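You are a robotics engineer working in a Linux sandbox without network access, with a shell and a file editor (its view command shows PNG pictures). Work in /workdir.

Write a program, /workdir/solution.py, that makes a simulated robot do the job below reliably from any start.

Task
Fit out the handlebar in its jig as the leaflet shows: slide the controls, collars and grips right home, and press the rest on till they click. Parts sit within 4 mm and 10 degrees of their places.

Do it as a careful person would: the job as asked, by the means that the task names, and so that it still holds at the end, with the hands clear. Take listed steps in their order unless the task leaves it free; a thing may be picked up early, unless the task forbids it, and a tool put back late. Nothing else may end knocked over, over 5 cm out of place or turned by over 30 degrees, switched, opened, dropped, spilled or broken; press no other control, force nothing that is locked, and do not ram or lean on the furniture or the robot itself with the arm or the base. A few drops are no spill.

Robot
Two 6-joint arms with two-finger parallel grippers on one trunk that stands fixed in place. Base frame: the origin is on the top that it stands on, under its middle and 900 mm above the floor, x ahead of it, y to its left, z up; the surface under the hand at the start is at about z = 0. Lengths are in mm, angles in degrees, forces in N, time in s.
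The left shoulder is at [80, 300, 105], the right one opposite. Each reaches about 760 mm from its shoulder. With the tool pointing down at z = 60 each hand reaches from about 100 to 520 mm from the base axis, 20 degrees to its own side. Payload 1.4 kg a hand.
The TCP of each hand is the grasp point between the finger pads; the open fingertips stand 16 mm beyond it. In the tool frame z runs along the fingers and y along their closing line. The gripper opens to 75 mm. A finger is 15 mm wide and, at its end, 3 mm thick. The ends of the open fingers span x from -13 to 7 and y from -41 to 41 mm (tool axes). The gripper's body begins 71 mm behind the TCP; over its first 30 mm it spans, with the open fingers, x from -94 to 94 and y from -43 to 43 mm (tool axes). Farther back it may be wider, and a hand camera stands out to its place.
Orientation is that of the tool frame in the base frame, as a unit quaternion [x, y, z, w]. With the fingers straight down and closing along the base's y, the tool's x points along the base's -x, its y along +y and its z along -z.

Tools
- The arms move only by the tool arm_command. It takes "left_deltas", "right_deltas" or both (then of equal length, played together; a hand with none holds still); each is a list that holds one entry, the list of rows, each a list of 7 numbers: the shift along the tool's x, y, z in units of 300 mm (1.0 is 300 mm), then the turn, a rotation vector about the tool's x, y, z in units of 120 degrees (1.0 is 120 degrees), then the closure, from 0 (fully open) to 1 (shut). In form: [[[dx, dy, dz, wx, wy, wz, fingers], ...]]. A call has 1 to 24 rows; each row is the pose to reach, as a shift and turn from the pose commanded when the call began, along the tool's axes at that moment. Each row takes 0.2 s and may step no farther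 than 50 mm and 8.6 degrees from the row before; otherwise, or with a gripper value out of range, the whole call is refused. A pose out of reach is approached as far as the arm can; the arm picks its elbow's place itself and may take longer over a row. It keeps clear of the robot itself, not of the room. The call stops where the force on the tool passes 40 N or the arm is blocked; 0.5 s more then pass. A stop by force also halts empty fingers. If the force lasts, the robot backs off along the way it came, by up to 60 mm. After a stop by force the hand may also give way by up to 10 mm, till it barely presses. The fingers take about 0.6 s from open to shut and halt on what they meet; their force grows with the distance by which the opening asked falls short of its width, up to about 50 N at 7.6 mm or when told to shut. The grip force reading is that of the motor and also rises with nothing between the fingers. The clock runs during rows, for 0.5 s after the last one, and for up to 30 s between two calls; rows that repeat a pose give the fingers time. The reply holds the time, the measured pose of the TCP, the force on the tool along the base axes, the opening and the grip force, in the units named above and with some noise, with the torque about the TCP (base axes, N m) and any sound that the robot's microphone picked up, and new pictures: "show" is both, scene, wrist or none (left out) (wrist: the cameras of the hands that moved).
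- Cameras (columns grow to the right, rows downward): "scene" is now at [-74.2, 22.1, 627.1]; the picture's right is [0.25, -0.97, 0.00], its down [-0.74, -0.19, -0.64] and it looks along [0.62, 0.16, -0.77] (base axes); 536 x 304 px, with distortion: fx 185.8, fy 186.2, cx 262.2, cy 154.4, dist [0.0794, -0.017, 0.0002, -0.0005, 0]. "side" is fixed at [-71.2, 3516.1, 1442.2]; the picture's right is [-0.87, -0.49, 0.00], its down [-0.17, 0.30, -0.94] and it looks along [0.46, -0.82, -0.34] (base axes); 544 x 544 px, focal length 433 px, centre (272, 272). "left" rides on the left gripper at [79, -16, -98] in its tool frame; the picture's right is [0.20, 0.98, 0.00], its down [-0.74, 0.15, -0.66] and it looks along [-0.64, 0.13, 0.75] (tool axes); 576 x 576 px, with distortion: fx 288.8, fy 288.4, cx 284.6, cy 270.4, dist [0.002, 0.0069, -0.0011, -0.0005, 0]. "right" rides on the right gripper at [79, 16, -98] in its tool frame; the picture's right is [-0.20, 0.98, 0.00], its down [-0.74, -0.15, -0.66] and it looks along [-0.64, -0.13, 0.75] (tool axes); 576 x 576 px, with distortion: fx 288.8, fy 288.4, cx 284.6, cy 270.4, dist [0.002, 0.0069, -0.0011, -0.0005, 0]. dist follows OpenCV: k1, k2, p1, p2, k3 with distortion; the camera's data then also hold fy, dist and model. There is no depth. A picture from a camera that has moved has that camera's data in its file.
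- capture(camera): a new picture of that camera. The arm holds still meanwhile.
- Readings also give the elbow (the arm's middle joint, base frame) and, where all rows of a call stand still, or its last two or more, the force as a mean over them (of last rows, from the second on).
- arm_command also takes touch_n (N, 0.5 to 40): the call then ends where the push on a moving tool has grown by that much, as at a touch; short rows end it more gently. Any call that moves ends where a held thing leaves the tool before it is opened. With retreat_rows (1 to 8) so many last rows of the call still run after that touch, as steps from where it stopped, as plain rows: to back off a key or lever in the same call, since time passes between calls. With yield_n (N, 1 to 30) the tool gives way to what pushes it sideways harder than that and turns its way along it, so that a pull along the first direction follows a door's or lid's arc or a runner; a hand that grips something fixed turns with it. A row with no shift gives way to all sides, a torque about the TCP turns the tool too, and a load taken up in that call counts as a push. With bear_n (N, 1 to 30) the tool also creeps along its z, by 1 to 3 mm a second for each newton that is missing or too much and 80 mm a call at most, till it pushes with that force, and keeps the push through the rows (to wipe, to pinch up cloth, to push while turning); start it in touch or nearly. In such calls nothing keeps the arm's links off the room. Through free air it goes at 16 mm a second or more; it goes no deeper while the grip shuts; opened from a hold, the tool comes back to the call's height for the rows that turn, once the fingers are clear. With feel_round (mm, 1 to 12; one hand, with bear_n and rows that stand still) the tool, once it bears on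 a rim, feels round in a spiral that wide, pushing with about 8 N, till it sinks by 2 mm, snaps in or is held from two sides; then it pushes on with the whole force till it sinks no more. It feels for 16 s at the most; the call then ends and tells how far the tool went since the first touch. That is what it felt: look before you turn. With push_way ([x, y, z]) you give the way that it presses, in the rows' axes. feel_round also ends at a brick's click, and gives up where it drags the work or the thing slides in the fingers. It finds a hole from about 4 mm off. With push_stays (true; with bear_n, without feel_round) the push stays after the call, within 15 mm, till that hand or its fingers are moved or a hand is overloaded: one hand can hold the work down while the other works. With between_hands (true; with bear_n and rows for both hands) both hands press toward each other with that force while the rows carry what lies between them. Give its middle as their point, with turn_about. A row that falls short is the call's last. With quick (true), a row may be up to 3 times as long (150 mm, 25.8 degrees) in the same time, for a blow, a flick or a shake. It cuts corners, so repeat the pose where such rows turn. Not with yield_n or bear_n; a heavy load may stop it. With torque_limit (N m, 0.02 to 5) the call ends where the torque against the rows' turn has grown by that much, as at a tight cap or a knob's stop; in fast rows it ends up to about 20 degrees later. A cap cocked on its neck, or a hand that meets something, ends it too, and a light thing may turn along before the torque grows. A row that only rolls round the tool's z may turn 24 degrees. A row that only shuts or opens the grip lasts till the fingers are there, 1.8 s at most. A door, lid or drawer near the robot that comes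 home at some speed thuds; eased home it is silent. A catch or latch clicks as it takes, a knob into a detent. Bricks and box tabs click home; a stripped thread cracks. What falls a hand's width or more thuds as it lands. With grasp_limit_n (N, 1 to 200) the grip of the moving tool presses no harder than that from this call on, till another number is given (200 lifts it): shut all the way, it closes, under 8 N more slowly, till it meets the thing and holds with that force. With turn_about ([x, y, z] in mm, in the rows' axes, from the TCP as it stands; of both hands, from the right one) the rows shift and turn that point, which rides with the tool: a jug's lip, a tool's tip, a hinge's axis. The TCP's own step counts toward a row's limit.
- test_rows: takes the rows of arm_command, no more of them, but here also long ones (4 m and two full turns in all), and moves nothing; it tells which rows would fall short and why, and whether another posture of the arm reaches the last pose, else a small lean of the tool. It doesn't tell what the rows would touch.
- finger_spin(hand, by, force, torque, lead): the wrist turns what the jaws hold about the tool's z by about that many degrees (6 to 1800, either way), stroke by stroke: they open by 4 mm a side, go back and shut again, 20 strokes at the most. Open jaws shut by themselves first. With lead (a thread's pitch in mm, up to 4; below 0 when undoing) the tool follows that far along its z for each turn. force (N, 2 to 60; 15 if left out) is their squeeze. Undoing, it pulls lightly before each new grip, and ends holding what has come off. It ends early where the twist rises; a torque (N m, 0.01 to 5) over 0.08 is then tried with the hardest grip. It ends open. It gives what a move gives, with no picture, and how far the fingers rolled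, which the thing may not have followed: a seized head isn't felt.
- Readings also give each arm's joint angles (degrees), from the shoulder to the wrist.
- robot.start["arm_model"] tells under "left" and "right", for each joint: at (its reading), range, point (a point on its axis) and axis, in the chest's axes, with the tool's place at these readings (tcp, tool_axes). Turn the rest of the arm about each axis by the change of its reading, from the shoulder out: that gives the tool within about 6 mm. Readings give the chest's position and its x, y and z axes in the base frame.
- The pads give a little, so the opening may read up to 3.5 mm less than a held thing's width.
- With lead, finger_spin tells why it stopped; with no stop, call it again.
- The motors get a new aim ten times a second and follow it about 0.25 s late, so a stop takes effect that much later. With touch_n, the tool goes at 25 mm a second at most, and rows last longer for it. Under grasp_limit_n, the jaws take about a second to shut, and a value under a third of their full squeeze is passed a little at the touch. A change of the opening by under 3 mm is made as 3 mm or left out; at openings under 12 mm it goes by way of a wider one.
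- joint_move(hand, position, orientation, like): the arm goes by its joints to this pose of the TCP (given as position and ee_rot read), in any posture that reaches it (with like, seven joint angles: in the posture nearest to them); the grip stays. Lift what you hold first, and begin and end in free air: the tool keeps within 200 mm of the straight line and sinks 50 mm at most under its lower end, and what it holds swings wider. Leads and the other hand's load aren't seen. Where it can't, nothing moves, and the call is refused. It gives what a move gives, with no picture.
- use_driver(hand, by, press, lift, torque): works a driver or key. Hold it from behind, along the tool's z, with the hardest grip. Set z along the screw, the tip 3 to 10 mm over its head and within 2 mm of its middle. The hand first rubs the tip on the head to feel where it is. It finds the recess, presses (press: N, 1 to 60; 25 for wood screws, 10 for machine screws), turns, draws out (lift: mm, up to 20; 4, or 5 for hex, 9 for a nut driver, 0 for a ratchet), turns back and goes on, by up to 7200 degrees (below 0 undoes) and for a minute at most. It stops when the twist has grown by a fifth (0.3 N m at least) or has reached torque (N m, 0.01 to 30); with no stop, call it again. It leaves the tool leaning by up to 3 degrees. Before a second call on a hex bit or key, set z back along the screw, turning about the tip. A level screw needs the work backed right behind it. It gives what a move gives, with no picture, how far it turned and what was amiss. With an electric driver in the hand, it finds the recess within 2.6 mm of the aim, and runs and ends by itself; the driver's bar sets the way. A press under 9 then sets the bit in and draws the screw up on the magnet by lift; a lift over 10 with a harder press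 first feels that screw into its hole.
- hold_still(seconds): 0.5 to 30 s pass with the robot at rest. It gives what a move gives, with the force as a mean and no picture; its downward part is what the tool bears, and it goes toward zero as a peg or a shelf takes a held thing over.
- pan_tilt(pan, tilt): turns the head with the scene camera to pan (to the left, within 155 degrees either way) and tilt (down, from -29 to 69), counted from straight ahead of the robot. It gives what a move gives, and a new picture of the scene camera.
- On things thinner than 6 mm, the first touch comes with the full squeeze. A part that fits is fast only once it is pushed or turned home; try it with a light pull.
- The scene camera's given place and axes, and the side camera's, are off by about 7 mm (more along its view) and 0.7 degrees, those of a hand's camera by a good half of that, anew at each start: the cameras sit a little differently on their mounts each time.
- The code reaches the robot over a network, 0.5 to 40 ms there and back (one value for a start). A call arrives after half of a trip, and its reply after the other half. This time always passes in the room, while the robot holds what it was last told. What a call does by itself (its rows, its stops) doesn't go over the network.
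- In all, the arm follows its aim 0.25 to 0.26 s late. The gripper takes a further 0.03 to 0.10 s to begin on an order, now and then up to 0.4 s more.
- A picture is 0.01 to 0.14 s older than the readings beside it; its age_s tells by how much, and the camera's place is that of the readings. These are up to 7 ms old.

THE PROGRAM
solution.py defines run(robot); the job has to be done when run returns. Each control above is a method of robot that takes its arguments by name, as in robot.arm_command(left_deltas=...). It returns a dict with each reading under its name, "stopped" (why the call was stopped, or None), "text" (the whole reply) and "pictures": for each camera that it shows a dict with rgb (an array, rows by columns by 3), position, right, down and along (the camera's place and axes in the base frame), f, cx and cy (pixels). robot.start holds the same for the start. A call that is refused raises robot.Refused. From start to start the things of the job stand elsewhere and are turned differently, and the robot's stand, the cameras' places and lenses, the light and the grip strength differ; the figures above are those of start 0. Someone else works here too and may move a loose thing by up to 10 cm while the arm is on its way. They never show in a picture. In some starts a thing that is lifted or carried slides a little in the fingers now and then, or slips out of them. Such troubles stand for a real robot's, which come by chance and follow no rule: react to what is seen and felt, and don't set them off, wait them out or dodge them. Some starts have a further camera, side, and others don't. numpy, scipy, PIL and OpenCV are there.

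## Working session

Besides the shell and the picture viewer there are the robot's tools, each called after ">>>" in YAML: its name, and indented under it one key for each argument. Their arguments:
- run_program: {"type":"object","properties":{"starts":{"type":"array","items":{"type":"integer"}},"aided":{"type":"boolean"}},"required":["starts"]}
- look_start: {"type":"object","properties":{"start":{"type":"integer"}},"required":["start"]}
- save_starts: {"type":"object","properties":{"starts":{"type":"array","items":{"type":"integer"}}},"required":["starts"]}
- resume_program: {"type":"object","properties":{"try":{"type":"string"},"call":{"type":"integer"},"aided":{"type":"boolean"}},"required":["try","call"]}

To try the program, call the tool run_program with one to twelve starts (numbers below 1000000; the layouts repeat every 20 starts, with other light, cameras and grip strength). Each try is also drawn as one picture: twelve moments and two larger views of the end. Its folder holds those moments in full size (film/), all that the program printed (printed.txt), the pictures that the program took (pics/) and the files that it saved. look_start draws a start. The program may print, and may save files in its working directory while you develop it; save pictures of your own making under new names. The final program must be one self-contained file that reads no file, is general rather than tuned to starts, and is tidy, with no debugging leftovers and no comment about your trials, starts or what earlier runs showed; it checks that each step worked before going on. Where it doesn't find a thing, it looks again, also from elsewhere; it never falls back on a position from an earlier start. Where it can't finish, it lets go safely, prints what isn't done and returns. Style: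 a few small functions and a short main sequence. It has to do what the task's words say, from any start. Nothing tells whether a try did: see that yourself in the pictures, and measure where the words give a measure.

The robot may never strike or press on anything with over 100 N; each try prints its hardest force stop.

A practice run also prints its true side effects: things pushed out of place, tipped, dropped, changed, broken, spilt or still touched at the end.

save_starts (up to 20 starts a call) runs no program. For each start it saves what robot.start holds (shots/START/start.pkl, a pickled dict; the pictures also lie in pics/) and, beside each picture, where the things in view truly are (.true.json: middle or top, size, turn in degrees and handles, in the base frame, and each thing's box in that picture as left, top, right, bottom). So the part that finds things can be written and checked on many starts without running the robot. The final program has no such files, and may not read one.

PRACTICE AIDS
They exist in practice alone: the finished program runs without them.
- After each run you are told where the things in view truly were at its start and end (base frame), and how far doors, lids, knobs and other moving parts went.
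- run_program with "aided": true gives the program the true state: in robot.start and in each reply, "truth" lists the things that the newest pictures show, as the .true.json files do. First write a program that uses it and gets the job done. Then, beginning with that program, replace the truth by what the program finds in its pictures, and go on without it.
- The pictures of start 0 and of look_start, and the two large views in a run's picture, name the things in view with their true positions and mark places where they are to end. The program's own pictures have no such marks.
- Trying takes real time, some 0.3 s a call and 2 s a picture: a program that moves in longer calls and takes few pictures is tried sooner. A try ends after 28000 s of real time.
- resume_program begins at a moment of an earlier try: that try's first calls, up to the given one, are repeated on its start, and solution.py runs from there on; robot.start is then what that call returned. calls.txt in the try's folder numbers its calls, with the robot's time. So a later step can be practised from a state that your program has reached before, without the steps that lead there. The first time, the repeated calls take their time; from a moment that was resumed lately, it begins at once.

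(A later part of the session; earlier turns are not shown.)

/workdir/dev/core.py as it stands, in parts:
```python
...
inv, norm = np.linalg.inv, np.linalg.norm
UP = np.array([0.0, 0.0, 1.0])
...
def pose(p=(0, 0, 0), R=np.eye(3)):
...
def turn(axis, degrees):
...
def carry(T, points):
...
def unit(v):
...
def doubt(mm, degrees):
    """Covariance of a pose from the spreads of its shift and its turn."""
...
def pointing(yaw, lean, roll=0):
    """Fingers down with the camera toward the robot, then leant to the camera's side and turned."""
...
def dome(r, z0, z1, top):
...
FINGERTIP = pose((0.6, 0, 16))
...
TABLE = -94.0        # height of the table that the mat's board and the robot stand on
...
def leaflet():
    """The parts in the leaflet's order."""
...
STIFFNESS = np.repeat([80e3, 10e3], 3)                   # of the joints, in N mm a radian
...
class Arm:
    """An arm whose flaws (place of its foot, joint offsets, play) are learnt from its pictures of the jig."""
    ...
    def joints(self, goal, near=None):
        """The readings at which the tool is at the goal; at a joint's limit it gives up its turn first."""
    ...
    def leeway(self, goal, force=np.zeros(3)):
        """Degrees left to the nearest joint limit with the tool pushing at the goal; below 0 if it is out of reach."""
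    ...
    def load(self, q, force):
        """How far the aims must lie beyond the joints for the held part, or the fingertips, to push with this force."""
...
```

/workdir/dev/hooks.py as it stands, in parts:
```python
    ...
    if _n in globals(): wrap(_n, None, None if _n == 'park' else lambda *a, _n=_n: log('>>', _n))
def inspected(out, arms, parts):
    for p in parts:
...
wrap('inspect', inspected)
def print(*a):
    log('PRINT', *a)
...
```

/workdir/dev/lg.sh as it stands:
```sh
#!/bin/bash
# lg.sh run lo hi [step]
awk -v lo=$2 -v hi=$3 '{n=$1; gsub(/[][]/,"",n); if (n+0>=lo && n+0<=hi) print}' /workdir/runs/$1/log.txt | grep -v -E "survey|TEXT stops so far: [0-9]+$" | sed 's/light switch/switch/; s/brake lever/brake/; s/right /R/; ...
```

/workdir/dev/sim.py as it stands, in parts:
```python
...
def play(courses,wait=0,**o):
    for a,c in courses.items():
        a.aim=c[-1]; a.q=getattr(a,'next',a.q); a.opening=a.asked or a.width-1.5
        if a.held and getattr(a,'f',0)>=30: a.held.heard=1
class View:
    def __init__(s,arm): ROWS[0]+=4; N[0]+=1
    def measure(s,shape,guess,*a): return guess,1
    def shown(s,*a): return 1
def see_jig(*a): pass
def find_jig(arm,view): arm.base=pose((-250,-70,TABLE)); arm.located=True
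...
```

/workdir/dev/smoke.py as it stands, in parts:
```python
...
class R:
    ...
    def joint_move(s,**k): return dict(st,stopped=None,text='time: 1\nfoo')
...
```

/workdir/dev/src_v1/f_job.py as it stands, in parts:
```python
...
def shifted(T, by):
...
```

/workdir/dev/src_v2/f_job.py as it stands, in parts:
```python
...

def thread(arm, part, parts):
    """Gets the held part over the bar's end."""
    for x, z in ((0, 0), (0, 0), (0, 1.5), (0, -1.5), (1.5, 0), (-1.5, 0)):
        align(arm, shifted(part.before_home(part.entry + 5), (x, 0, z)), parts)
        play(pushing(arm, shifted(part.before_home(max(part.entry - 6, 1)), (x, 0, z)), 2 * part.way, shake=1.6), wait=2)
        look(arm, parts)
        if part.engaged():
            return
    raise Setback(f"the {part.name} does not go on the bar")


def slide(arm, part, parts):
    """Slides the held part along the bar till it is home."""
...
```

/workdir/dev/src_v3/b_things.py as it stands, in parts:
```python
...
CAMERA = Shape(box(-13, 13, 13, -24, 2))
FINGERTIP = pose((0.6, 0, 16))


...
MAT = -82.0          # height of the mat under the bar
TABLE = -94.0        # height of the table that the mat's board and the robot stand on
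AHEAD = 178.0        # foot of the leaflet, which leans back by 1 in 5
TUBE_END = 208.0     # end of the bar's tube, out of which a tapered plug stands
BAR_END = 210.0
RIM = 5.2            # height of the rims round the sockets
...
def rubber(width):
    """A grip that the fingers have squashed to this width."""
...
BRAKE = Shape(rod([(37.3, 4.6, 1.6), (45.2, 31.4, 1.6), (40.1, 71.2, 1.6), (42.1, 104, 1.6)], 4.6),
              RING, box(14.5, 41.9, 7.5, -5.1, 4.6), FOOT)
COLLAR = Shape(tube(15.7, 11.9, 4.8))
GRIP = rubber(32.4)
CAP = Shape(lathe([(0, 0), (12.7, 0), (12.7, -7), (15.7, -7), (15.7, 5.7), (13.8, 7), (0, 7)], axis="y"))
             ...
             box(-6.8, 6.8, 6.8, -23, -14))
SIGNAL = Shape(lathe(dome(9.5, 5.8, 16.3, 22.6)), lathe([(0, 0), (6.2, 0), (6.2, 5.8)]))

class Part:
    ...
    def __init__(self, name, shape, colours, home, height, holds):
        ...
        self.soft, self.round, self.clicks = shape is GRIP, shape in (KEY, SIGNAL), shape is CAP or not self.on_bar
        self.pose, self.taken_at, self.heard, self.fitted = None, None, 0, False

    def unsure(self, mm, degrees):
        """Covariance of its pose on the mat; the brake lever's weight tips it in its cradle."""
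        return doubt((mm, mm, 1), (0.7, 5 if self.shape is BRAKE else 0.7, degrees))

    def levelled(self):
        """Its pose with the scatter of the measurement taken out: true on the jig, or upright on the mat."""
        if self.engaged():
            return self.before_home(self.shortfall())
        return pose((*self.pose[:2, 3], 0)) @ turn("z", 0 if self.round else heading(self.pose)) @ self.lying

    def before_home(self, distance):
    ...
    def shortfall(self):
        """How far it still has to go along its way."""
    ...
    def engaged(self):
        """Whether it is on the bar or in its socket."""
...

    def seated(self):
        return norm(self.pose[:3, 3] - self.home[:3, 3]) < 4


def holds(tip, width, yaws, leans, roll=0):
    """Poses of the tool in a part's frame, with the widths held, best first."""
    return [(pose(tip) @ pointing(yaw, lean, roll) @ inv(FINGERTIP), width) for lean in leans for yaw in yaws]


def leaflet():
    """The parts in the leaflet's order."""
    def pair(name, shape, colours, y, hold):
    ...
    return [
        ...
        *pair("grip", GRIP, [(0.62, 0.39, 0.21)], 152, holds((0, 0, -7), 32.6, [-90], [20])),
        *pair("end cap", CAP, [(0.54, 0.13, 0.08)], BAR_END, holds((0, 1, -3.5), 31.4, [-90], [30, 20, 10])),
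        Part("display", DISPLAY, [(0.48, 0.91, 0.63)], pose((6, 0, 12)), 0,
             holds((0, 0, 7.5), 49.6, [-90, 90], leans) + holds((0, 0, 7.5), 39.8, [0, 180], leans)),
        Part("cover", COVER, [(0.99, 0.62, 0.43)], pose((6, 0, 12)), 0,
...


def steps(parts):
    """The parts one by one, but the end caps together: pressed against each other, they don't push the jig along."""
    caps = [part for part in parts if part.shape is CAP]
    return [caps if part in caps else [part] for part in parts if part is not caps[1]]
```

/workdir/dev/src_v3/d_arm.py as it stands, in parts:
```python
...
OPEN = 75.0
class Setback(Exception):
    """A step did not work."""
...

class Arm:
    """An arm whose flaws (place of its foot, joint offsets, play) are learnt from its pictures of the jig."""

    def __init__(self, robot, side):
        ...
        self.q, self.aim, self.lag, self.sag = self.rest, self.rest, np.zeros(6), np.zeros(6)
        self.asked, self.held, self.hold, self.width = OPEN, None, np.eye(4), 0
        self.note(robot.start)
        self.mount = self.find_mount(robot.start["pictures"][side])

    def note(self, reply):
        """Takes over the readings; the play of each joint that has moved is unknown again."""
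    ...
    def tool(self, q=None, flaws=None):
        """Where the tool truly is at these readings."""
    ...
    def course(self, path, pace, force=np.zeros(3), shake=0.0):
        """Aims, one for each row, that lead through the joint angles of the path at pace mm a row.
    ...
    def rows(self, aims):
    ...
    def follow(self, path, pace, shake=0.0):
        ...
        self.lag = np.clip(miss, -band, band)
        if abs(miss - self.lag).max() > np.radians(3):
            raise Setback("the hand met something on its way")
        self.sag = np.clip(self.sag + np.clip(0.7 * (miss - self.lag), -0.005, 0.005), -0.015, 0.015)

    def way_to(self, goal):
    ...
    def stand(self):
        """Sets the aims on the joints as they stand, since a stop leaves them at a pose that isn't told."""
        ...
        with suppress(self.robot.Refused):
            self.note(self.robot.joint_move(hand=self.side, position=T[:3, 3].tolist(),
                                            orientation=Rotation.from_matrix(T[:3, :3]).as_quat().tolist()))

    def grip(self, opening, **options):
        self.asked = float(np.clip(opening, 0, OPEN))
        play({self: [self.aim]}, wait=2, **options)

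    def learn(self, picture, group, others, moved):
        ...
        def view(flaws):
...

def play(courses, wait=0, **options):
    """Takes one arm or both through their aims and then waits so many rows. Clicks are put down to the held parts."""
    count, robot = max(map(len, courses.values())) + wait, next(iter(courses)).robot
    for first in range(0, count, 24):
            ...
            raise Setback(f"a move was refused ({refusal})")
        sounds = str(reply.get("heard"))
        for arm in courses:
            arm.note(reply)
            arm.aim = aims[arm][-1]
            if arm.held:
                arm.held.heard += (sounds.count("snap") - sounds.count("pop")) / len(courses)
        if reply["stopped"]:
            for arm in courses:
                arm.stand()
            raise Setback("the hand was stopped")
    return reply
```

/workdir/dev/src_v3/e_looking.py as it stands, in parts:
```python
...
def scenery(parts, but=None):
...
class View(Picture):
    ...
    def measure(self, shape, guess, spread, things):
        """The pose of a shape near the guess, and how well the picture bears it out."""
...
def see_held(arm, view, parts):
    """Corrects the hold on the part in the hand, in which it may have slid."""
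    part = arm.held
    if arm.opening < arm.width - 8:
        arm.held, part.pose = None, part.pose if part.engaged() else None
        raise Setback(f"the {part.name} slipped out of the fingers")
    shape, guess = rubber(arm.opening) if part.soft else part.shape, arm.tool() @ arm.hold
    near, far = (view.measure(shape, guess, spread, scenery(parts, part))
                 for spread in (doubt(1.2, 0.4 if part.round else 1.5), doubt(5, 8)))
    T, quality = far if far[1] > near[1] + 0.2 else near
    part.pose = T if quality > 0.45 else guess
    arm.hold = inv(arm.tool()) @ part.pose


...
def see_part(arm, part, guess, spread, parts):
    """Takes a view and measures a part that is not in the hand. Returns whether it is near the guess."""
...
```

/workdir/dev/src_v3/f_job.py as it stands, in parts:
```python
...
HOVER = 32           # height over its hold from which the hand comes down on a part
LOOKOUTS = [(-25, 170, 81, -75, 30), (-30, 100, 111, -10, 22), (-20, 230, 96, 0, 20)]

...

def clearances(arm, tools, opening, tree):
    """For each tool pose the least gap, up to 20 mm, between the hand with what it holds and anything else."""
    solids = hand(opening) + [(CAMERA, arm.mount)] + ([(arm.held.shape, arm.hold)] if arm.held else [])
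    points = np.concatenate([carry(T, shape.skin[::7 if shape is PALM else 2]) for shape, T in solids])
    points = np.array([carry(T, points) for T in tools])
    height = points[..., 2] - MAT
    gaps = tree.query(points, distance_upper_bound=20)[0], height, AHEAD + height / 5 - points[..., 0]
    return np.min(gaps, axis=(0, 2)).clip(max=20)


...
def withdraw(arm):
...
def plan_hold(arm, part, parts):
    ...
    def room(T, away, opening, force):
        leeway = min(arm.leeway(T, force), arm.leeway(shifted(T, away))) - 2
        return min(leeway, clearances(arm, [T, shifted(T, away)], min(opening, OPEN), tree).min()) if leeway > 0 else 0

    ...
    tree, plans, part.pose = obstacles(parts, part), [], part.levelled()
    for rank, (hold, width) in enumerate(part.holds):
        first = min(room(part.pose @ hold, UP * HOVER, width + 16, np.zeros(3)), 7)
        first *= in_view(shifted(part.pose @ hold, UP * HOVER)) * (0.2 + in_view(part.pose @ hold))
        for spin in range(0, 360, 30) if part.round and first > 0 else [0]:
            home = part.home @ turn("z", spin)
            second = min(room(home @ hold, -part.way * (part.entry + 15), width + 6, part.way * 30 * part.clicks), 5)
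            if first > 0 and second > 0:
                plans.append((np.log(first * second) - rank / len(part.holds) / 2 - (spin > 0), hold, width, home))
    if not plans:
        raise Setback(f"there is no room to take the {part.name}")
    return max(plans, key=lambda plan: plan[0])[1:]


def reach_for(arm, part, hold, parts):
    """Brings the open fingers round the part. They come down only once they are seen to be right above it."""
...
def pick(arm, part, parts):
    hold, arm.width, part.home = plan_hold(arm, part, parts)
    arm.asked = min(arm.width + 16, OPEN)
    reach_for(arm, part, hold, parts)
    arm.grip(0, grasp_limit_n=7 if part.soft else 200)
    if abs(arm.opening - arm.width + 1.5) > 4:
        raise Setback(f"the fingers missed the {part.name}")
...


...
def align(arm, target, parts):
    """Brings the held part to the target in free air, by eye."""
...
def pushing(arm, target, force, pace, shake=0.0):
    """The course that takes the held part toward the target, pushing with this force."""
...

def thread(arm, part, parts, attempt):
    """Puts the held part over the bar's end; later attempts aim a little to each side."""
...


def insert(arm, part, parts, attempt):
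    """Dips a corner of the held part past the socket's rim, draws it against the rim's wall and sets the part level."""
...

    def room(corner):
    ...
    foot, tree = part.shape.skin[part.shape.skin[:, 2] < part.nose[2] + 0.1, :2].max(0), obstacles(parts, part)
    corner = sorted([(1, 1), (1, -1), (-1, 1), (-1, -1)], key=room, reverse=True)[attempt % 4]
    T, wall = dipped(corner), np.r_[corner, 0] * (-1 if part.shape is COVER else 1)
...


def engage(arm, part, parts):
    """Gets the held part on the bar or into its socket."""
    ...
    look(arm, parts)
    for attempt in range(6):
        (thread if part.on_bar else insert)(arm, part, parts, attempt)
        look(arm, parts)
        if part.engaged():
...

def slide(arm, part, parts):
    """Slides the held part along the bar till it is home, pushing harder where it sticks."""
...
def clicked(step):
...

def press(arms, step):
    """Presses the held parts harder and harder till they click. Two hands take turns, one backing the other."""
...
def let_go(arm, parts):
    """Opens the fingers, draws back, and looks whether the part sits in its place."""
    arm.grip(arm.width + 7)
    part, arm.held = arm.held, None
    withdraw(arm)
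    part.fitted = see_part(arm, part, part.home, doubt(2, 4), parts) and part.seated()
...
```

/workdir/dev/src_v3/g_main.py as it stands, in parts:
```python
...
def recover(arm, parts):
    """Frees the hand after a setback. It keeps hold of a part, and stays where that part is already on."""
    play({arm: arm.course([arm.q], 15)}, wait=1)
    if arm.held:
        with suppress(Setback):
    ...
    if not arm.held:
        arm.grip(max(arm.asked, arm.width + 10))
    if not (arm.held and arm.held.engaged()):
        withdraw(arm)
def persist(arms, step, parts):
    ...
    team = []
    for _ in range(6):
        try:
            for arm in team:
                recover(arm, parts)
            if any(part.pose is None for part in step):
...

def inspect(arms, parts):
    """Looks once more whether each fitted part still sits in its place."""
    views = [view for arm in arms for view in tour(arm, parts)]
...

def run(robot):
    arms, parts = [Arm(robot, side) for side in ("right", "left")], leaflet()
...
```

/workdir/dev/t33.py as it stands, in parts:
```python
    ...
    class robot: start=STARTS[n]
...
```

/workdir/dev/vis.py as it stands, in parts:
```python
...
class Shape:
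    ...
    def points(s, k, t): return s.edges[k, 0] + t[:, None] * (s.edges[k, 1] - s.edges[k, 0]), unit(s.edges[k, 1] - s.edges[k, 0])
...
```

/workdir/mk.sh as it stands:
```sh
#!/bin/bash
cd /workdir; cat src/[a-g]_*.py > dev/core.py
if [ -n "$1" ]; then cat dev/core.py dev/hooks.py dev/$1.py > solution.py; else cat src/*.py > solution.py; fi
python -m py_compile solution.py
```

```bash
cd /workdir; export OMP_NUM_THREADS=1 OPENBLAS_NUM_THREADS=1; cat > dev/t37.py <<'E'
import pickle; exec(open('/workdir/dev/core.py').read()); np.set_printoptions(precision=1,suppress=True,linewidth=200)
class R: start=pickle.load(open('/workdir/shots/0/start.pkl','rb'))
parts=leaflet()
for p in parts[:8]: p.pose=p.home
for side,cap in (('left',parts[9]),('right',parts[8])):
    arm=Arm(R,side); arm.base=pose((-250,-70,TABLE)); out=[]
    for yaw in (0,45,90,135,180):
      for out_lean in (10,20,30,40,50):
        for fwd in (-20,-10,0,10,20,30):
            s=1 if side=='left' else -1
            T=pose((0,s*217,0))@turn('x',-s*out_lean)@turn('y',-fwd)@pointing(s*yaw,0)@inv(FINGERTIP); q=arm.joints(T)
            tau=arm.load(q,cap.way)*STIFFNESS; F=5000/abs(tau[3:]).max(); lw=arm.leeway(T,cap.way*36)
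            if F>37 and lw>0: out.append((round(lw),yaw,out_lean,fwd,round(F),np.degrees(q).round()))
    for o in sorted(out,key=lambda o:-o[0])[:22 if side=='left' else 8]: print(side,*o)
E
python dev/t37.py
```

```text
left 3 45 30 30 39 [-39. -27. 139.  58.  49.  18.]
left 2 90 20 30 38 [-40. -37. 145.  59.  57.  59.]
left 1 0 40 30 40 [-37. -23. 137.  61.  42. -23.]
right 29 0 40 20 39 [ 11. -31. 142.  37.  58.  28.]
right 27 45 40 20 42 [  4. -33. 148.  37.  55.  66.]
right 25 0 40 10 39 [  9. -19. 134.  46.  53.  19.]
right 25 0 40 30 38 [ 15. -43. 150.  30.  66.  36.]
right 25 45 40 10 43 [  3. -21. 139.  46.  51.  57.]
right 25 90 40 0 45 [  0. -15. 138.  57.  50.  91.]
right 24 45 40 0 42 [  3.  -9. 131.  56.  50.  49.]
right 23 45 40 -10 41 [  4.   2. 122.  65.  50.  42.]
```

```bash
cd /workdir; export OMP_NUM_THREADS=1 OPENBLAS_NUM_THREADS=1; cat > dev/t37.py <<'E'
import pickle; exec(open('/workdir/dev/core.py').read()); np.set_printoptions(precision=1,suppress=True,linewidth=200)
class R: start=pickle.load(open('/workdir/shots/0/start.pkl','rb'))
parts=leaflet()
for side,cap in (('left',parts[9]),('right',parts[8])):
    arm=Arm(R,side); arm.base=pose((-250,-70,TABLE)); out=[]
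    for yaw in (0,90):
      print(side,'yaw',yaw)
      for out_lean in (10,20,30,40,50,60):
        row=[]
        for fwd in (-10,0,10,20,30):
            s=1 if side=='left' else -1
            T=pose((0,s*217,0))@turn('x',-s*out_lean)@turn('y',-fwd)@pointing(s*yaw,0)@inv(FINGERTIP); q=arm.joints(T)
            ld=arm.load(q,cap.way); F=min(0.5/abs(ld[3:]).max(),(np.radians(86)-q[3])/ld[3] if ld[3]>0 else 99)
            row.append('%3.0f(%4.0f,%4.0f,%4.0f)'%(F,*np.degrees(q[[1,2,5]])))
        print(out_lean,*row)
E
python dev/t37.py; grep -h -B3 -A3 "blocked" runs/014_start3[2-9]/log.txt | grep -i -E "blocked" | cut -c1-220 | head -20
```

```text
left yaw 0
10  28(   2, 109,  -5)  28(  -8, 116,  -5)  28( -18, 123,  -4)  28( -28, 130,  -3)  28( -39, 137,  -2)
20  23(   4, 109, -14)  29(  -5, 116, -13)  30( -15, 123, -11)  30( -26, 130, -10)  30( -36, 137,  -8)
30   9(   7, 109, -22)  23(  -2, 116, -21)  32( -11, 122, -19)  34( -21, 130, -18)  34( -31, 137, -15)
40  -1(  12, 108, -32)  12(   4, 115, -30)  21(  -5, 122, -28)  28( -14, 129, -26)  35( -23, 137, -23)
50  -2(  13, 110, -38)   2(  10, 114, -40)  12(   3, 121, -38)  20(  -5, 128, -35)  27( -14, 136, -32)
60  -2(  14, 113, -42)  -2(  13, 116, -46)   1(  11, 120, -49)  11(   4, 127, -46)  20(  -3, 135, -43)
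left yaw 90
10  13(  -5, 116,  73)  26( -15, 123,  72)  31( -24, 130,  70)  32( -34, 137,  69)  33( -44, 144,  67)
20   8(  -1, 117,  64)  18( -10, 123,  63)  25( -19, 130,  62)  31( -28, 137,  61)  36( -37, 145,  59)
30   5(   4, 117,  55)  14(  -4, 123,  55)  21( -12, 130,  54)  26( -20, 137,  53)  31( -28, 145,  53)
40   1(  11, 116,  47)  10(   3, 123,  46)  18(  -4, 130,  46)  24( -11, 137,  46)  30( -18, 144,  46)
50  -2(  16, 117,  39)   6(  11, 123,  38)  15(   5, 130,  38)  23(  -1, 137,  38)  31(  -7, 144,  38)
60  -2(  19, 119,  33)  -1(  20, 122,  30)  11(  15, 129,  30)  22(  10, 136,  30)  34(   5, 143,  31)
right yaw 0
10  31(   6, 104,  23)  32(  -3, 111,  28)  33( -12, 118,  32)  34( -20, 125,  36)  31( -28, 132,  41)
20  32(   4, 109,  17)  33(  -6, 116,  22)  33( -16, 124,  28)  34( -26, 131,  33)  34( -35, 138,  38)
30  34(   2, 113,  11)  35(  -8, 121,  17)  35( -19, 129,  23)  35( -29, 137,  30)  35( -40, 144,  37)
40  37(   3, 117,   3)  38(  -8, 125,  11)  39( -19, 134,  19)  39( -31, 142,  28)  38( -43, 150,  36)
50  41(   5, 120,  -5)  44(  -6, 129,   5)  45( -18, 138,  16)  45( -31, 147,  26)  42( -44, 155,  37)
60  48(  10, 121, -15)  54(  -2, 132,  -2)  57( -15, 142,  12)  56( -29, 153,  26)  50( -43, 162,  40)
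right yaw 90
10  31(  -6, 117, 108)  31( -16, 124, 112)  32( -25, 131, 117)  33( -34, 138, 117)  34( -43, 145, 117)
20  33(  -7, 121, 100)  33( -18, 129, 105)  33( -28, 136, 111)  34( -39, 144, 117)  34( -48, 151, 117)
30  37(  -6, 126,  91)  37( -18, 134,  98)  37( -29, 142, 105)  36( -42, 149, 114)  36( -52, 156, 117)
40  44(  -4, 129,  83)  45( -15, 138,  91)  44( -28, 146, 100)  42( -42, 155, 110)  40( -53, 161, 117)
50  57(   1, 132,  73)  61( -10, 141,  83)  59( -24, 150,  95)  52( -39, 160, 108)  47( -52, 167, 117)
60  84(   9, 133,  62)  99(  -3, 143,  74)  95( -17, 154,  90)  72( -34, 165, 108)  65( -44, 174, 117)
[321] TEXT arm_c stopped in row 4 (left hand): the arm was blocked (hand on something outside); the commanded pose is now the measured one F [0.8, 1.4, -1.8] [0.5, -1.2, -1.8]
[324] TEXT arm_c stopped in row 12 (right hand): the arm was blocked (hand on something outside); the commanded pose is now the measured one F [0.2, 1.5, -1.6] [1.0, -0.9, -2.0]
[327] TEXT arm_c stopped in row 9 (left hand): the arm was blocked (hand on something outside); the commanded pose is now the measured one F [-0.6, 1.8, -0.9] [0.4, -2.2, -0.9]
[344] TEXT arm_c stopped in row 4 (left hand): the arm was blocked (hand on something outside); the commanded pose is now the measured one F [-0.5, 1.8, -3.1] [-0.1, -0.7, -2.2]
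[347] TEXT arm_c stopped in row 12 (right hand): the arm was blocked (hand on something outside); the commanded pose is now the measured one F [-0.8, 2.5, -2.2] [0.5, -0.9, -2.8]
[350] TEXT arm_c stopped in row 9 (left hand): the arm was blocked (hand on something outside); the commanded pose is now the measured one F [-1.5, 0.6, -2.4] [0.4, -1.5, -1.7]
[367] TEXT arm_c stopped in row 4 (left hand): the arm was blocked (hand on something outside); the commanded pose is now the measured one F [-0.6, 1.5, -1.6] [1.4, -1.7, -0.9]
[370] TEXT arm_c stopped in row 12 (right hand): the arm was blocked; the commanded pose is now the measured one F [-0.5, 1.5, -2.7] [0.6, -2.1, -2.7]
[373] TEXT arm_c stopped in row 9 (left hand): the arm was blocked (hand on something outside); the commanded pose is now the measured one F [-1.6, 2.2, 0.2] [0.5, 0.2, 0.4]
[390] TEXT arm_c stopped in row 4 (left hand): the arm was blocked (hand on something outside); the commanded pose is now the measured one F [-0.2, 2.6, -2.6] [0.4, -1.7, -2.0]
[393] TEXT arm_c stopped in row 12 (right hand): the arm was blocked; the commanded pose is now the measured one F [-0.3, 1.7, -2.6] [0.5, -0.7, -3.8]
[396] TEXT arm_c stopped in row 9 (left hand): the arm was blocked (hand on something outside); the commanded pose is now the measured one F [-1.0, 2.7, -2.7] [0.2, -2.3, -2.4]
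[413] TEXT arm_c stopped in row 4 (left hand): the arm was blocked (hand on something outside); the commanded pose is now the measured one F [-0.3, 1.6, -0.3] [1.2, -2.6, -0.2]
[416] TEXT arm_c stopped in row 12 (right hand): the arm was blocked; the commanded pose is now the measured one F [-0.3, 1.7, -1.8] [0.7, -2.1, -2.9]
[419] TEXT arm_c stopped in row 9 (left hand): the arm was blocked (hand on something outside); the commanded pose is now the measured one F [-0.8, 2.3, -2.9] [0.3, -0.4, -1.7]
[436] TEXT arm_c stopped in row 4 (left hand): the arm was blocked (hand on something outside); the commanded pose is now the measured one F [0.5, 1.0, -2.2] [0.8, -1.5, -2.6]
[439] TEXT arm_c stopped in row 11 (right hand): the arm was blocked; the commanded pose is now the measured one F [-0.1, 2.7, -0.6] [0.2, -0.1, -2.6]
[442] TEXT arm_c stopped in row 9 (left hand): the arm was blocked (hand on something outside); the commanded pose is now the measured one F [-0.3, 2.2, -2.3] [0.4, -1.3, -1.5]
[282] TEXT arm_c heard: snap | stopped in row 6 (right hand): the arm was blocked; the commanded pose is now the measured one F [-0.2, 1.3, -2.3] [0.5, -2.1, -1.2]
[301] TEXT arm_c stopped in row 6 (right hand): the arm was blocked; the commanded pose is now the measured one F [0.0, 2.0, -0.7] [0.6, -0.7, -1.3]
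```

```bash
cd /workdir; python dev/t31.py 014; dev/lg.sh 014_start33 20 75
```

```text
light switch  tries 1 1 1 1 2 1 1 1 1 1 1 1    d -0.3  1.2 -0.8 sd  0.3  1.2  0.7 | pick -0.8  1.2 -0.2 sd  1.2  1.8  0.7 
bell          tries 1 1 1 1 1 1 1 1 1 1 1 1    d -0.2 -0.6 -1.1 sd  0.4  0.6  0.5 | pick -0.2 -0.5 -0.1 sd  0.9  1.1  0.6 
throttle      tries 1 1 1 1 1 1 1 3 1 1 1      d -0.4  1.0 -0.3 sd  0.6  0.8  0.4 | pick  2.0 -1.1 -0.1 sd  1.4  2.3  0.9 
brake lever   tries 1 1 1 1 1 1 1 1 1 1 1      d -0.5  0.1  0.8 sd  1.7  0.7  0.5 | pick  1.1  1.0 -0.2 sd  0.8  0.8  0.3 
right collar  tries 1 1 1 1 1 1 1 1 1 2 1      d  0.2 -0.5  0.7 sd  1.1  0.6  0.6 | pick  0.2  1.3  0.1 sd  0.7  1.3  0.7 
left collar   tries 1 1 1 1 1 1 1 1 1 1 1      d -0.5  0.9  0.6 sd  1.6  0.6  0.5 | pick -0.4 -0.6 -0.2 sd  0.9  1.0  0.7 
right grip    tries 1 7 1 1 2 1 1 2 2 1 1      d -1.4 -0.6  0.9 sd  1.0  0.4  0.7 | pick -0.2  0.1 -1.4 sd  1.1  1.1  0.7 27.7 28.6 27.9 28.0 28.1 28.4 28.5 29.0 28.3 30.6 27.7
left grip     tries 4 2 1 2 1 1 5 2 1 1 2      d -1.7  0.5  0.5 sd  0.5  0.4  0.9 | pick -1.5  0.1  0.1 sd  0.7  1.1  0.6 27.7 28.6 29.0 28.0 28.1 28.4 27.4 28.2 28.3 30.6 28.9
right end cap tries 1 1 1 1 1 1 1 4            d  0.2 -1.1  0.9 sd  0.5  0.5  1.0 | pick -0.8 -0.4 -0.3 sd  0.8  1.0  0.6 
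left end cap  tries 2 1 1 1 4 36 1 4           d -0.9  1.2  1.2 sd  0.4  0.9  1.3 | pick -1.1 -0.9  0.3 sd  1.1  0.8  0.7 
display       tries 2 1 1 1                    d  0.2  0.9 -0.6 sd  0.3  0.5  0.5 | pick -0.1  2.8  0.8 sd  0.3  0.8  0.4 
cover         tries 1 1 2                      d  0.1 -0.1  0.7 sd  0.4  0.3  0.5 | pick -2.3  0.4  0.2 sd  1.0  0.7  0.2 
key           tries 1 3 1                      d -1.1  0.1  0.9 sd  0.9  0.3  0.8 | pick -1.8  1.0  0.7 sd  0.9  1.0  0.2 
lamp          tries 1 1 1                      d  0.7  1.4 -0.4 sd  0.3  0.6  0.5 | pick -0.9  1.3  0.7 sd  0.0  1.2  0.1 
right signal  tries 36 36 36                   d  0.8  3.7 -2.7 sd  0.8  1.3  1.5 | pick -0.9  2.4  0.4 sd  0.6  1.7  0.4 
[21] seen switch q j67 74 rel [135.1 96. -55.6 0.2 -0.1 0.6] tcp [0.5 -7. 33. ] f [-0.5 -1.3 -0.6] op 56.1 d [0.1 1. 0.2] -90 t 0
[24] seen switch q j68 64 rel [135.2 96.3 -55.9 0.5 -0.2 0.2] tcp [-3.5 -5.5 5.2] f [5.3 4.3 1.7] op 56.1 d [0.1 0.7 0.5] -90 t 0
[26] seen switch q j66 63 rel [135.5 95.6 -56.2 0.4 -0.2 0.1] tcp [-3.3 -5.3 7.4] f [3.8 3.9 -0.1] op 56.1 d [-0.2 1.4 0.7] -90 t 0
[29] held switch q j69 74 74 rel [137.4 97. -20. 0.6 0.2 0.6] tcp [-4.2 -5.1 7.3] f [-4.6 -5.3 -2.3] op 40.1 d [-0.2 1. -0.5] -90 t 1
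[31] held switch q j76 79 77 rel [-6.5 -170.4 -0. 0.3 0.4 -0.2] tcp [-4.1 -4.5 7.1] f [-0.1 0.2 1.8] op 40.1 d [-0.3 1.4 -1.5] -91 t 0
[31] >> thread
[33] held switch q j68 77 78 rel [-0.7 -160.3 -2. 0.1 0. 0. ] tcp [-4. -4.4 6.9] f [-0.4 -2.1 -1.5] op 40.1 d [-0.1 1.3 -1.5] -91 t 0
[35] held switch q j70 76 75 rel [1.9 -159.1 0.4 0.1 -0.5 -0.2] tcp [-4. -4.3 7. ] f [0.4 -0.1 0. ] op 40.1 d [0.4 2.1 -0.7] -91 t 1
[37] held switch q j69 75 75 rel [0.8 -159.2 0.3 -0. -0.3 0. ] tcp [-4. -4.2 6.9] f [-0.9 0.3 0.2] op 40.1 d [-0.6 1.2 -0.7] -91 t 1
[39] held switch q j74 72 70 rel [-0.2 -141.3 1.5 1.6 0.4 -0.3] tcp [-4. -4.2 7. ] f [0.3 -0.8 -1. ] op 40.1 d [2.4 2.3 0. ] -90 t 1
[39] >> slide
[41] held switch q j77 72 72 rel [-0.1 -85.6 1.4 2. -0.5 0.7] tcp [-4.1 -4.5 7. ] f [-2. -2.8 -2.1] op 40.1 d [2.4 1.6 -0.7] -89 t 2
[43] held switch q j81 70 70 rel [0.2 -28.9 1.1 2.2 -0.2 0.7] tcp [-4.1 -4.5 7. ] f [-2.8 -3.9 -3.2] op 40.1 d [1.1 1.9 -0.5] -89 t 2
[45] held switch q j75 69 66 rel [-0. -0.8 1.4 0.6 0.2 0.6] tcp [-4. -4.4 6.9] f [-2. -6.3 -0.2] op 40.1 d [0.3 1.8 0.1] -90 t 1
[46] >> let_go
[49] seen switch q j70 71 rel [-0.4 -1.5 1.2 2. -0.6 -0.9] tcp [-3.3 1. 47.9] f [0.2 0.5 -1.8] op 47.0 d [-0.3 1.5 -1.6] -90 t 0
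[50] >> pick
[50] PLAN bell Lt 137.8 lean 15 [-91, -90] 37.2
[52] seen bell q 65 rel [127.5 75. -55.7 -0.4 0.2 -0.1] tcp [-1.2 6.4 64.5] f [-3.2 0.8 -1.5] op 52.9 d [0.6 1.9 -0.7] -90 t 0
[55] seen bell q 69 rel [128.2 76. -55.5 0.2 0. 0.7] tcp [-2.2 2.1 32.6] f [-0.4 0.5 1.9] op 52.9 d [-0.1 1.1 -0.9] -90 t 0
[57] seen bell q 65 rel [128.8 76.3 -55.4 0.2 0. 0.9] tcp [0.3 2.7 35.3] f [0. 0.6 -2.5] op 52.9 d [-0.7 0.8 -1.1] -90 t 0
[60] held bell q j68 70 68 rel [129.8 76.8 -24.2 0.2 0.4 0.9] tcp [0.1 2.3 34.8] f [-0.6 1.9 -1. ] op 37.0 d [-0.8 0.2 -0.2] -90 t 0
[62] held bell q j66 74 74 rel [-1.6 179. -3.3 0. 0.8 -0.4] tcp [-0. 2.2 34.9] f [0.8 -1.3 0.3] op 37.0 d [-0.5 -1. -1.1] -91 t 0
[62] >> thread
[64] held bell q j63 75 73 rel [-0.4 169.4 -1.1 -0.2 0.1 0.4] tcp [0. 2.3 35. ] f [-0.8 1.9 -1.8] op 37.0 d [-0.5 -0.5 -0.3] -90 t 0
[66] held bell q j64 75 75 rel [-0.9 167.8 -1.3 -0.2 0.4 -0.2] tcp [-0.1 2.2 35. ] f [-0.2 0.7 -0.3] op 37.0 d [-0.2 -0.9 -1.1] -91 t 0
[68] held bell q j66 73 75 rel [0.1 168.1 -0.2 0. 0. 0.1] tcp [0. 2.3 35. ] f [-0.4 -0.1 0.3] op 37.0 d [-0. -0.1 -0.2] -91 t 1
[70] held bell q j67 72 75 rel [0.4 150.1 -0.1 -2.2 -0.2 -0.1] tcp [0. 2.2 35. ] f [-0.6 1. -0.8] op 37.0 d [-0.2 -1. -0.2] -91 t 2
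[70] >> slide
[72] held bell q j74 82 81 rel [0.2 93.6 1.2 -3.4 -0.4 -0.4] tcp [0.1 2.3 35. ] f [-1.6 2.2 -1.5] op 37.0 d [-0. -1.9 -1.4] -91 t 3
[74] held bell q j70 73 77 rel [0.3 33.1 1.1 -3.3 -0.3 -0.6] tcp [0.3 2. 34.6] f [-1.5 2.5 -2.2] op 37.0 d [0.9 -1.3 -1.4] -91 t 1
```

```bash
cd /workdir; python - <<'E'
def edit(path, *pairs):
    s=open(path).read()
    for a,b in pairs:
        assert s.count(a)==1,(path,a,s.count(a))
        s=s.replace(a,b)
    open(path,'w').write(s)
edit('src/b_things.py',
('dome(9.5, 5.8, 16.3, 22.6)','dome(9.9, 5.8, 16.3, 23.3)'),
('''AHEAD = 178.0        # foot of the leaflet, which leans back by 1 in 5
''','''AHEAD = 178.0        # foot of the leaflet, which leans back by 1 in 5
LEAFLET = -250, 170  # its right and its left edge
'''),
('''FINGERTIP = pose((0.6, 0, 16))
''','''FINGERTIP, WRIST = pose((0.6, 0, 16)), np.array([-44, 0, -166])
'''),
('''        self.pose, self.taken_at, self.heard, self.fitted = None, None, 0, False
''','''        self.pose, self.taken_at, self.tries, self.heard, self.fitted = None, None, 0, 0, False
'''),
('''        """Covariance of its pose on the mat; the brake lever's weight tips it in its cradle."""
        return doubt((mm, mm, 1), (0.7, 5 if self.shape is BRAKE else 0.7, degrees))
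''','''        """Covariance of its pose where it rests; the brake lever's weight tips it."""
        tilt = 3 if self.pose is not None and self.engaged() else 0.7
        return doubt((mm, mm, 1), (tilt, tilt + 5 * (self.shape is BRAKE), degrees))
'''),
('''        """Its pose with the scatter of the measurement taken out: true on the jig, or upright on the mat."""
        if self.engaged():
            return self.before_home(self.shortfall())
''','''        """Its pose with the scatter of the measurement taken out, where it is in its fitting or on the mat."""
        if self.engaged():
            return self.before_home(self.shortfall())
        if self.pose[2, 3] > self.lying[2, 3] + 20:
            return self.pose
'''),
('''    def seated(self):
        return norm(self.pose[:3, 3] - self.home[:3, 3]) < 4
''','''    def seated(self):
        return norm(self.pose[:3, 3] - self.home[:3, 3]) < 4

    def choices(self):
        """The ways to take it; once it only lacks its click, the ways to set the shut fingers against its back."""
        if not (self.clicks and self.engaged()):
            return self.holds
        if self.on_bar:
            return holds((0, 14, 0), 0, [0], [15], -30) + holds((0, 14, 0), 0, [180], [15], 30)
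        return holds((0, 0, self.shape.skin[:, 2].max() + 4), 0, range(0, 360, 45), [10, 0])
'''),
('holds((0, 1, -3.5), 31.4, [-90], [30, 20, 10])','holds((0, 3.5, -4.5), 31.4, [-90], [30, 24, 18])'),
('holds((0, 0, 7.5), 49.6, [-90, 90], leans) + holds((0, 0, 7.5), 39.8, [0, 180], leans)','holds((0, 0, 9), 49.6, [-90, 90], leans) + holds((0, 0, 9), 39.8, [0, 180], leans)'),
('''    """The parts one by one, but the end caps together: pressed against each other, they don't push the jig along."""
    caps = [part for part in parts if part.shape is CAP]
    return [caps if part in caps else [part] for part in parts if part is not caps[1]]
''','''    """The parts one by one, but the end caps together: pressed against each other, they don't push the jig along.

    The brake lever droops in the play of its ring while the rest is fitted, so it is set straight once more.
    """
    caps, brake = ([part for part in parts if part.shape is shape] for shape in (CAP, BRAKE))
    return [caps if part in caps else [part] for part in parts if part is not caps[1]] + [brake]
'''))
edit('src/d_arm.py',
('''        self.asked, self.held, self.hold, self.width = OPEN, None, np.eye(4), 0
''','''        self.asked, self.work, self.held, self.hold, self.width = OPEN, None, None, np.eye(4), 0
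'''),
('''        if abs(miss - self.lag).max() > np.radians(3):
            raise Setback("the hand met something on its way")
        self.sag = np.clip(self.sag + np.clip(0.7 * (miss - self.lag), -0.005, 0.005), -0.015, 0.015)
''','''        miss = miss - self.lag
        if abs(miss).max() > np.radians(1.5):
            self.stand()
        else:
            self.sag = np.clip(self.sag + np.clip(0.7 * miss, -0.005, 0.005), -0.015, 0.015)
        if abs(miss).max() > np.radians(3):
            raise Setback("the hand met something on its way")
'''),
('''            self.note(self.robot.joint_move(hand=self.side, position=T[:3, 3].tolist(),
                                            orientation=Rotation.from_matrix(T[:3, :3]).as_quat().tolist()))

    def grip(self, opening, **options):
        self.asked = float(np.clip(opening, 0, OPEN))
        play({self: [self.aim]}, wait=2, **options)
''','''            take_in([self], self.robot.joint_move(hand=self.side, position=T[:3, 3].tolist(),
                                                  orientation=Rotation.from_matrix(T[:3, :3]).as_quat().tolist()))

    def grip(self, opening):
        self.asked = opening
        play({self: [self.aim]}, wait=2)

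    def release(self):
        """Opens the fingers with no push left on them, so that the hand stays where it is."""
        self.stand()
        self.held = None
        self.grip(gape(self.width, 10))
        self.stand()
'''),
('''class Arm:
''','''def gape(width, more):
    """The opening that clears a thing of this width; fingers that only push stay shut."""
    return min(width + more, OPEN) if width else 0


class Arm:
'''),
('''def play(courses, wait=0, **options):
    """Takes one arm or both through their aims and then waits so many rows. Clicks are put down to the held parts."""
''','''def take_in(arms, reply):
    """Notes the readings of the arms that moved, and puts clicks and pops down to the parts that they work on."""
    sounds = str(reply.get("heard"))
    for arm in arms:
        arm.note(reply)
        if arm.work:
            arm.work.heard += (sounds.count("snap") - sounds.count("pop")) / len(arms)


def play(courses, wait=0, **options):
    """Takes one arm or both through their aims and then waits so many rows."""
'''),
('''        sounds = str(reply.get("heard"))
        for arm in courses:
            arm.note(reply)
            arm.aim = aims[arm][-1]
            if arm.held:
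                arm.held.heard += (sounds.count("snap") - sounds.count("pop")) / len(courses)
        if reply["stopped"]:
            for arm in courses:
                arm.stand()
            raise Setback("the hand was stopped")
''','''        take_in(courses, reply)
        for arm in courses:
            arm.aim = aims[arm][-1]
            if reply["stopped"] or "out of reach" in reply["text"]:
                arm.stand()
        if reply["stopped"]:
            raise Setback("the hand was stopped")
'''))
edit('src/e_looking.py',
('''    """Corrects the hold on the part in the hand, in which it may have slid."""
    part = arm.held
    if arm.opening < arm.width - 8:
        arm.held, part.pose = None, part.pose if part.engaged() else None
        raise Setback(f"the {part.name} slipped out of the fingers")
    shape, guess = rubber(arm.opening) if part.soft else part.shape, arm.tool() @ arm.hold
    near, far = (view.measure(shape, guess, spread, scenery(parts, part))
                 for spread in (doubt(1.2, 0.4 if part.round else 1.5), doubt(5, 8)))
    T, quality = far if far[1] > near[1] + 0.2 else near
''','''    """Corrects the hold on the part in the hand, in which it may have slid. Its size tells little of its distance."""
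    def measured(mm, degrees):
        spread = doubt(mm, degrees / (4 if part.round else 1)) - 0.95 * mm ** 2 * np.outer(ray, ray)
        return view.measure(rubber(arm.opening) if part.soft else part.shape, guess, spread, scenery(parts, part))
    part, guess = arm.held, arm.tool() @ arm.hold
    ray = np.r_[unit(carry(inv(guess), view.camera[:3, 3])), 0, 0, 0]
    near, far = measured(1.2, 1.5), measured(5, 8)
    T, quality = far if far[1] > near[1] + 0.2 else near
    if arm.opening < arm.width - 8 or (part.soft and quality < 0.3):
        arm.held, part.pose = None, part.pose if part.engaged() else None
        raise Setback(f"the {part.name} slipped out of the fingers")
'''))
edit('src/f_job.py',
('(-20, 230, 96, 0, 20)]','(-20, 230, 96, 0, 20), (-15, 300, 55, -10, 15)]'),
('''    points = np.array([carry(T, points) for T in tools])
    height = points[..., 2] - MAT
    gaps = tree.query(points, distance_upper_bound=20)[0], height, AHEAD + height / 5 - points[..., 0]
    return np.min(gaps, axis=(0, 2)).clip(max=20)
''','''    points = np.array([carry(T, points) for T in tools])
    gaps = tree.query(points, distance_upper_bound=20)[0], points[..., 2] - MAT, before_leaflet(points)
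    return np.minimum(np.min(gaps, axis=(0, 2)), [motor_gap(arm, T) for T in tools]).clip(max=20)
'''),
('''def clearances(arm, tools, opening, tree):
''','''def before_leaflet(points):
    return AHEAD + (points[..., 2] - MAT) / 5 - points[..., 0]


def motor_gap(arm, T):
    """The gap between the leaflet and the motor that stands out from the wrist, away from the arm's foot."""
    away = (carry(T, WRIST) - carry(arm.base, arm.foot[:3, 3])) * (1, 1, 0)
    motor = carry(T, WRIST) + 54 * unit(away - away @ T[:3, 2] * T[:3, 2])
    return before_leaflet(motor) - 36 if LEAFLET[0] - 30 < motor[1] < LEAFLET[1] + 30 else np.inf


def clearances(arm, tools, opening, tree):
'''),
('min(opening, OPEN), tree)','opening, tree)'),
('''    for rank, (hold, width) in enumerate(part.holds):
        first = min(room(part.pose @ hold, UP * HOVER, width + 16, np.zeros(3)), 7)
''','''    for rank, (hold, width) in enumerate(choices := part.choices()):
        first = min(room(part.pose @ hold, UP * HOVER, gape(width, 16), np.zeros(3)), 7)
'''),
('''            second = min(room(home @ hold, -part.way * (part.entry + 15), width + 6, part.way * 30 * part.clicks), 5)
''','''            second = min(room(home @ hold, -part.way * (part.entry + 15), gape(width, 8), part.way * 28 * part.clicks), 5)
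'''),
('rank / len(part.holds) / 2','rank / len(choices) / 2'),
('''    if not plans:
''','''    if not plans:
        part.pose = part.pose if part.engaged() else None
'''),
('''    arm.asked = min(arm.width + 16, OPEN)
    reach_for(arm, part, hold, parts)
    arm.grip(0, grasp_limit_n=7 if part.soft else 200)
''','''    arm.work, arm.asked = part, gape(arm.width, 16)
    reach_for(arm, part, hold, parts)
    arm.grip(arm.width - 2.5 if part.soft else 0)
'''))
s=open('src/f_job.py').read()
a=s.index('def thread('); b=s.index('def insert(')
s=s[:a]+'''def thread(arm, part, parts):
    """Puts the held part over the bar's end. Later tries feel their way down across the end, a little to each side."""
    aim = np.array([(0, 0, 1.5, -1.5, 3, -3)[part.tries % 6], 0, -0.8 * (part.shape in (COLLAR, GRIP, CAP))])
    on, sweep = shifted(part.before_home(max(part.entry - 4, 1)), aim), UP * 4 * (part.tries > 0)
    align(arm, shifted(part.before_home(part.entry + 7), aim + sweep), parts)
    if part.tries:
        play(pushing(arm, shifted(on, sweep), 2 * part.way, 6))
        play(pushing(arm, shifted(on, -sweep), 2 * part.way, 0.7))
    play(pushing(arm, on, 2 * part.way, 6, shake=1.6), wait=2)


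'''+s[b:]
a=s.index('def press(')
s=s[:a]+'''def bear(arms, force):
    """Pushes the held parts on from where the joints stand. The arms stop by themselves at what they can't bear."""
    with suppress(Setback):
        play({arm: arm.course([arm.q], 6 if force else 15, force * arm.held.way) for arm in arms}, wait=2)


def press(arms, step):
    """Presses the held parts harder and harder till they click, and lets the arms unbend again."""
    for force in (11, 16, 21, 26, 31, 36):
        if not clicked(step):
            bear(arms, force)
    bear(arms, 0)
    bear(arms, 0)


def let_go(arm, part, parts):
    """Opens the fingers, draws back, and looks where the part sits."""
    arm.release()
    withdraw(arm)
    see_part(arm, part, part.levelled(), part.unsure(2.5, 3), parts)


def fit(arms, step, parts):
    """Fits the parts of a step, one for each of these arms, going on from wherever they are."""
    for arm, part in zip(arms, step):
        if not arm.held:
            pick(arm, part, parts)
        if not part.engaged():
            engage(arm, part, parts)
    if step[0].clicks:
        press(arms, step)
    else:
        slide(arms[0], step[0], parts)
    for arm, part in zip(arms, step):
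        part.pose = part.home
        let_go(arm, part, parts)
        part.fitted = clicked(step) and part.seated()
    if not all(part.fitted for part in step):
        raise Setback(f"the {step[0].name} is not home")
'''
open('src/f_job.py','w').write(s)
edit('src/f_job.py',
('def insert(arm, part, parts, attempt):','def insert(arm, part, parts):'),
('[attempt % 4]','[part.tries % 4]'),
('''    for attempt in range(6):
        (thread if part.on_bar else insert)(arm, part, parts, attempt)
''','''    for _ in range(6):
        (thread if part.on_bar else insert)(arm, part, parts)
        part.tries += 1
'''))
s=open('src/g_main.py').read()
a=s.index('def inspect('); b=s.index('def run(')
s=s[:a]+s[b:]
open('src/g_main.py','w').write(s)
edit('src/g_main.py',
('''    play({arm: arm.course([arm.q], 15)}, wait=1)
''','''    arm.stand()
'''),
('''        arm.grip(max(arm.asked, arm.width + 10))
''','''        arm.grip(max(arm.asked, gape(arm.width, 10)))
'''),
('''        arm.grip(arm.width + 7)
        arm.held = None
''','''        arm.release()
'''),
('''        inspect(arms, parts)
''',''))
s=open('dev/hooks.py').read()
a=s.index('def inspected'); b=s.index('def print(')
s=s[:a]+s[b:]
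open('dev/hooks.py','w').write(s)
E
./mk.sh full; export OMP_NUM_THREADS=1 OPENBLAS_NUM_THREADS=1; python dev/sim.py full 0
```

```text
t41 n24 PLAN light switch right t None lean 20 yaw [90, 90] 39.8Traceback (most recent call last):
  File "/workdir/dev/sim.py", line 31, in <module>
    t0=time.time(); experiment(R); print('sim s',ROWS[0]*0.2,'calls',N[0],'cpu',time.time()-t0)
                    ~~~~~~~~~~^^^
  File "<string>", line 1, in experiment
  File "<string>", line 1157, in run
  File "<string>", line 1157, in <genexpr>
  File "<string>", line 1134, in persist
  File "<string>", line 1084, in fit
  File "<string>", line 49, in g
  File "<string>", line 974, in pick
  File "<string>", line 800, in look
  File "<string>", line 49, in g
  File "<string>", line 783, in see_held
AttributeError: 'View' object has no attribute 'camera'
```

```bash
cd /workdir; cat > dev/ed.py <<'E'
def edit(path, *pairs):
    s=open(path).read()
    for a,b in pairs:
        assert s.count(a)==1,(path,a,s.count(a))
        s=s.replace(a,b)
    open(path,'w').write(s)
def swap(path, first, last, text):
    s=open(path).read(); a=s.index(first); b=s.index(last,a+1) if last else len(s)
    open(path,'w').write(s[:a]+text+s[b:])
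E
python - <<'E'
exec(open('/workdir/dev/ed.py').read())
edit('src/b_things.py',
('''        tilt = 3 if self.pose is not None and self.engaged() else 0.7
        return doubt((mm, mm, 1), (tilt, tilt + 5 * (self.shape is BRAKE), degrees))
''','''        height, tilt = (2.5, 3) if self.pose is not None and self.engaged() else (1, 0.7)
        return doubt((mm, mm, height), (tilt, tilt + 5 * (self.shape is BRAKE), degrees))
'''))
edit('dev/sim.py',('def __init__(s,arm): ROWS[0]+=4; N[0]+=1','def __init__(s,arm): ROWS[0]+=4; N[0]+=1; s.camera=arm.tool()@arm.mount'),
("def see_jig","def stand(s): ROWS[0]+=4; N[0]+=1; s.aim=s.q\nArm.stand=stand\ndef see_jig"),
("if a.held and getattr(a,'f',0)>=30: a.held.heard=1","if a.held and getattr(a,'f',0)>=30 and ('-p' not in sys.argv or not a.width): a.held.heard=1"),
("a.opening=a.asked or a.width-1.5","a.opening=a.asked or max(a.width-1.5,0)"))
E
./mk.sh full; export OMP_NUM_THREADS=1 OPENBLAS_NUM_THREADS=1; python dev/sim.py full 0 -p
```

```text
t41 n24 PLAN light switch right t None lean 20 yaw [90, 90] 39.8
t89 n50 PLAN bell left t None lean 15 yaw [-90, -90] 37.2
t134 n76 PLAN throttle right t None lean 38 yaw [90, 90] 51.4
t177 n101 PLAN brake lever left t None lean 34 yaw [-90, -90] 58.2
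t221 n126 PLAN right collar right t None lean 20 yaw [90, 90] 31.4
t263 n151 PLAN left collar left t None lean 30 yaw [-90, -90] 31.4
t305 n176 PLAN right grip right t None lean 20 yaw [90, 90] 32.6
t345 n199 PLAN left grip left t None lean 20 yaw [-90, -90] 32.6
t382 n221 PLAN right end cap right t None lean 30 yaw [90, 90] 31.4
t403 n233 PLAN left end cap left t None lean 18 yaw [-90, -90] 31.4
t467 n273 PLAN right end cap right t None lean 33 yaw [0, 0] 0
t476 n278 PLAN left end cap left t None lean 33 yaw [0, 0] 0
t522 n306 PLAN display left t None lean 20 yaw [-90, -90] 49.6
t574 n334 PLAN display left t None lean 10 yaw [-45, -45] 0
t599 n351 PLAN cover right t None lean 20 yaw [0, 0] 53.8
t654 n380 PLAN cover left t None lean 10 yaw [-45, -45] 0
t680 n397 PLAN key right t None lean 20 yaw [30, 0] 13.6
t735 n426 PLAN key left t None lean 10 yaw [-30, -30] 0
t757 n442 PLAN lamp left t None lean 20 yaw [-90, -90] 32
t808 n470 PLAN lamp left t None lean 10 yaw [-45, -45] 0
t833 n487 PLAN right signal right t None lean 20 yaw [30, 30] 19.2
t888 n518 PLAN right signal left t None lean 10 yaw [-45, -45] 0
t915 n535 PLAN left signal right t None lean 30 yaw [30, 90] 19.2
t976 n566 PLAN left signal left t None lean 10 yaw [-75, -75] 0
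t999 n582 PLAN brake lever left t None lean 34 yaw [-90, -90] 58.2
All parts are fitted.
sim s 1019.0 calls 594 cpu 22.868703842163086
```

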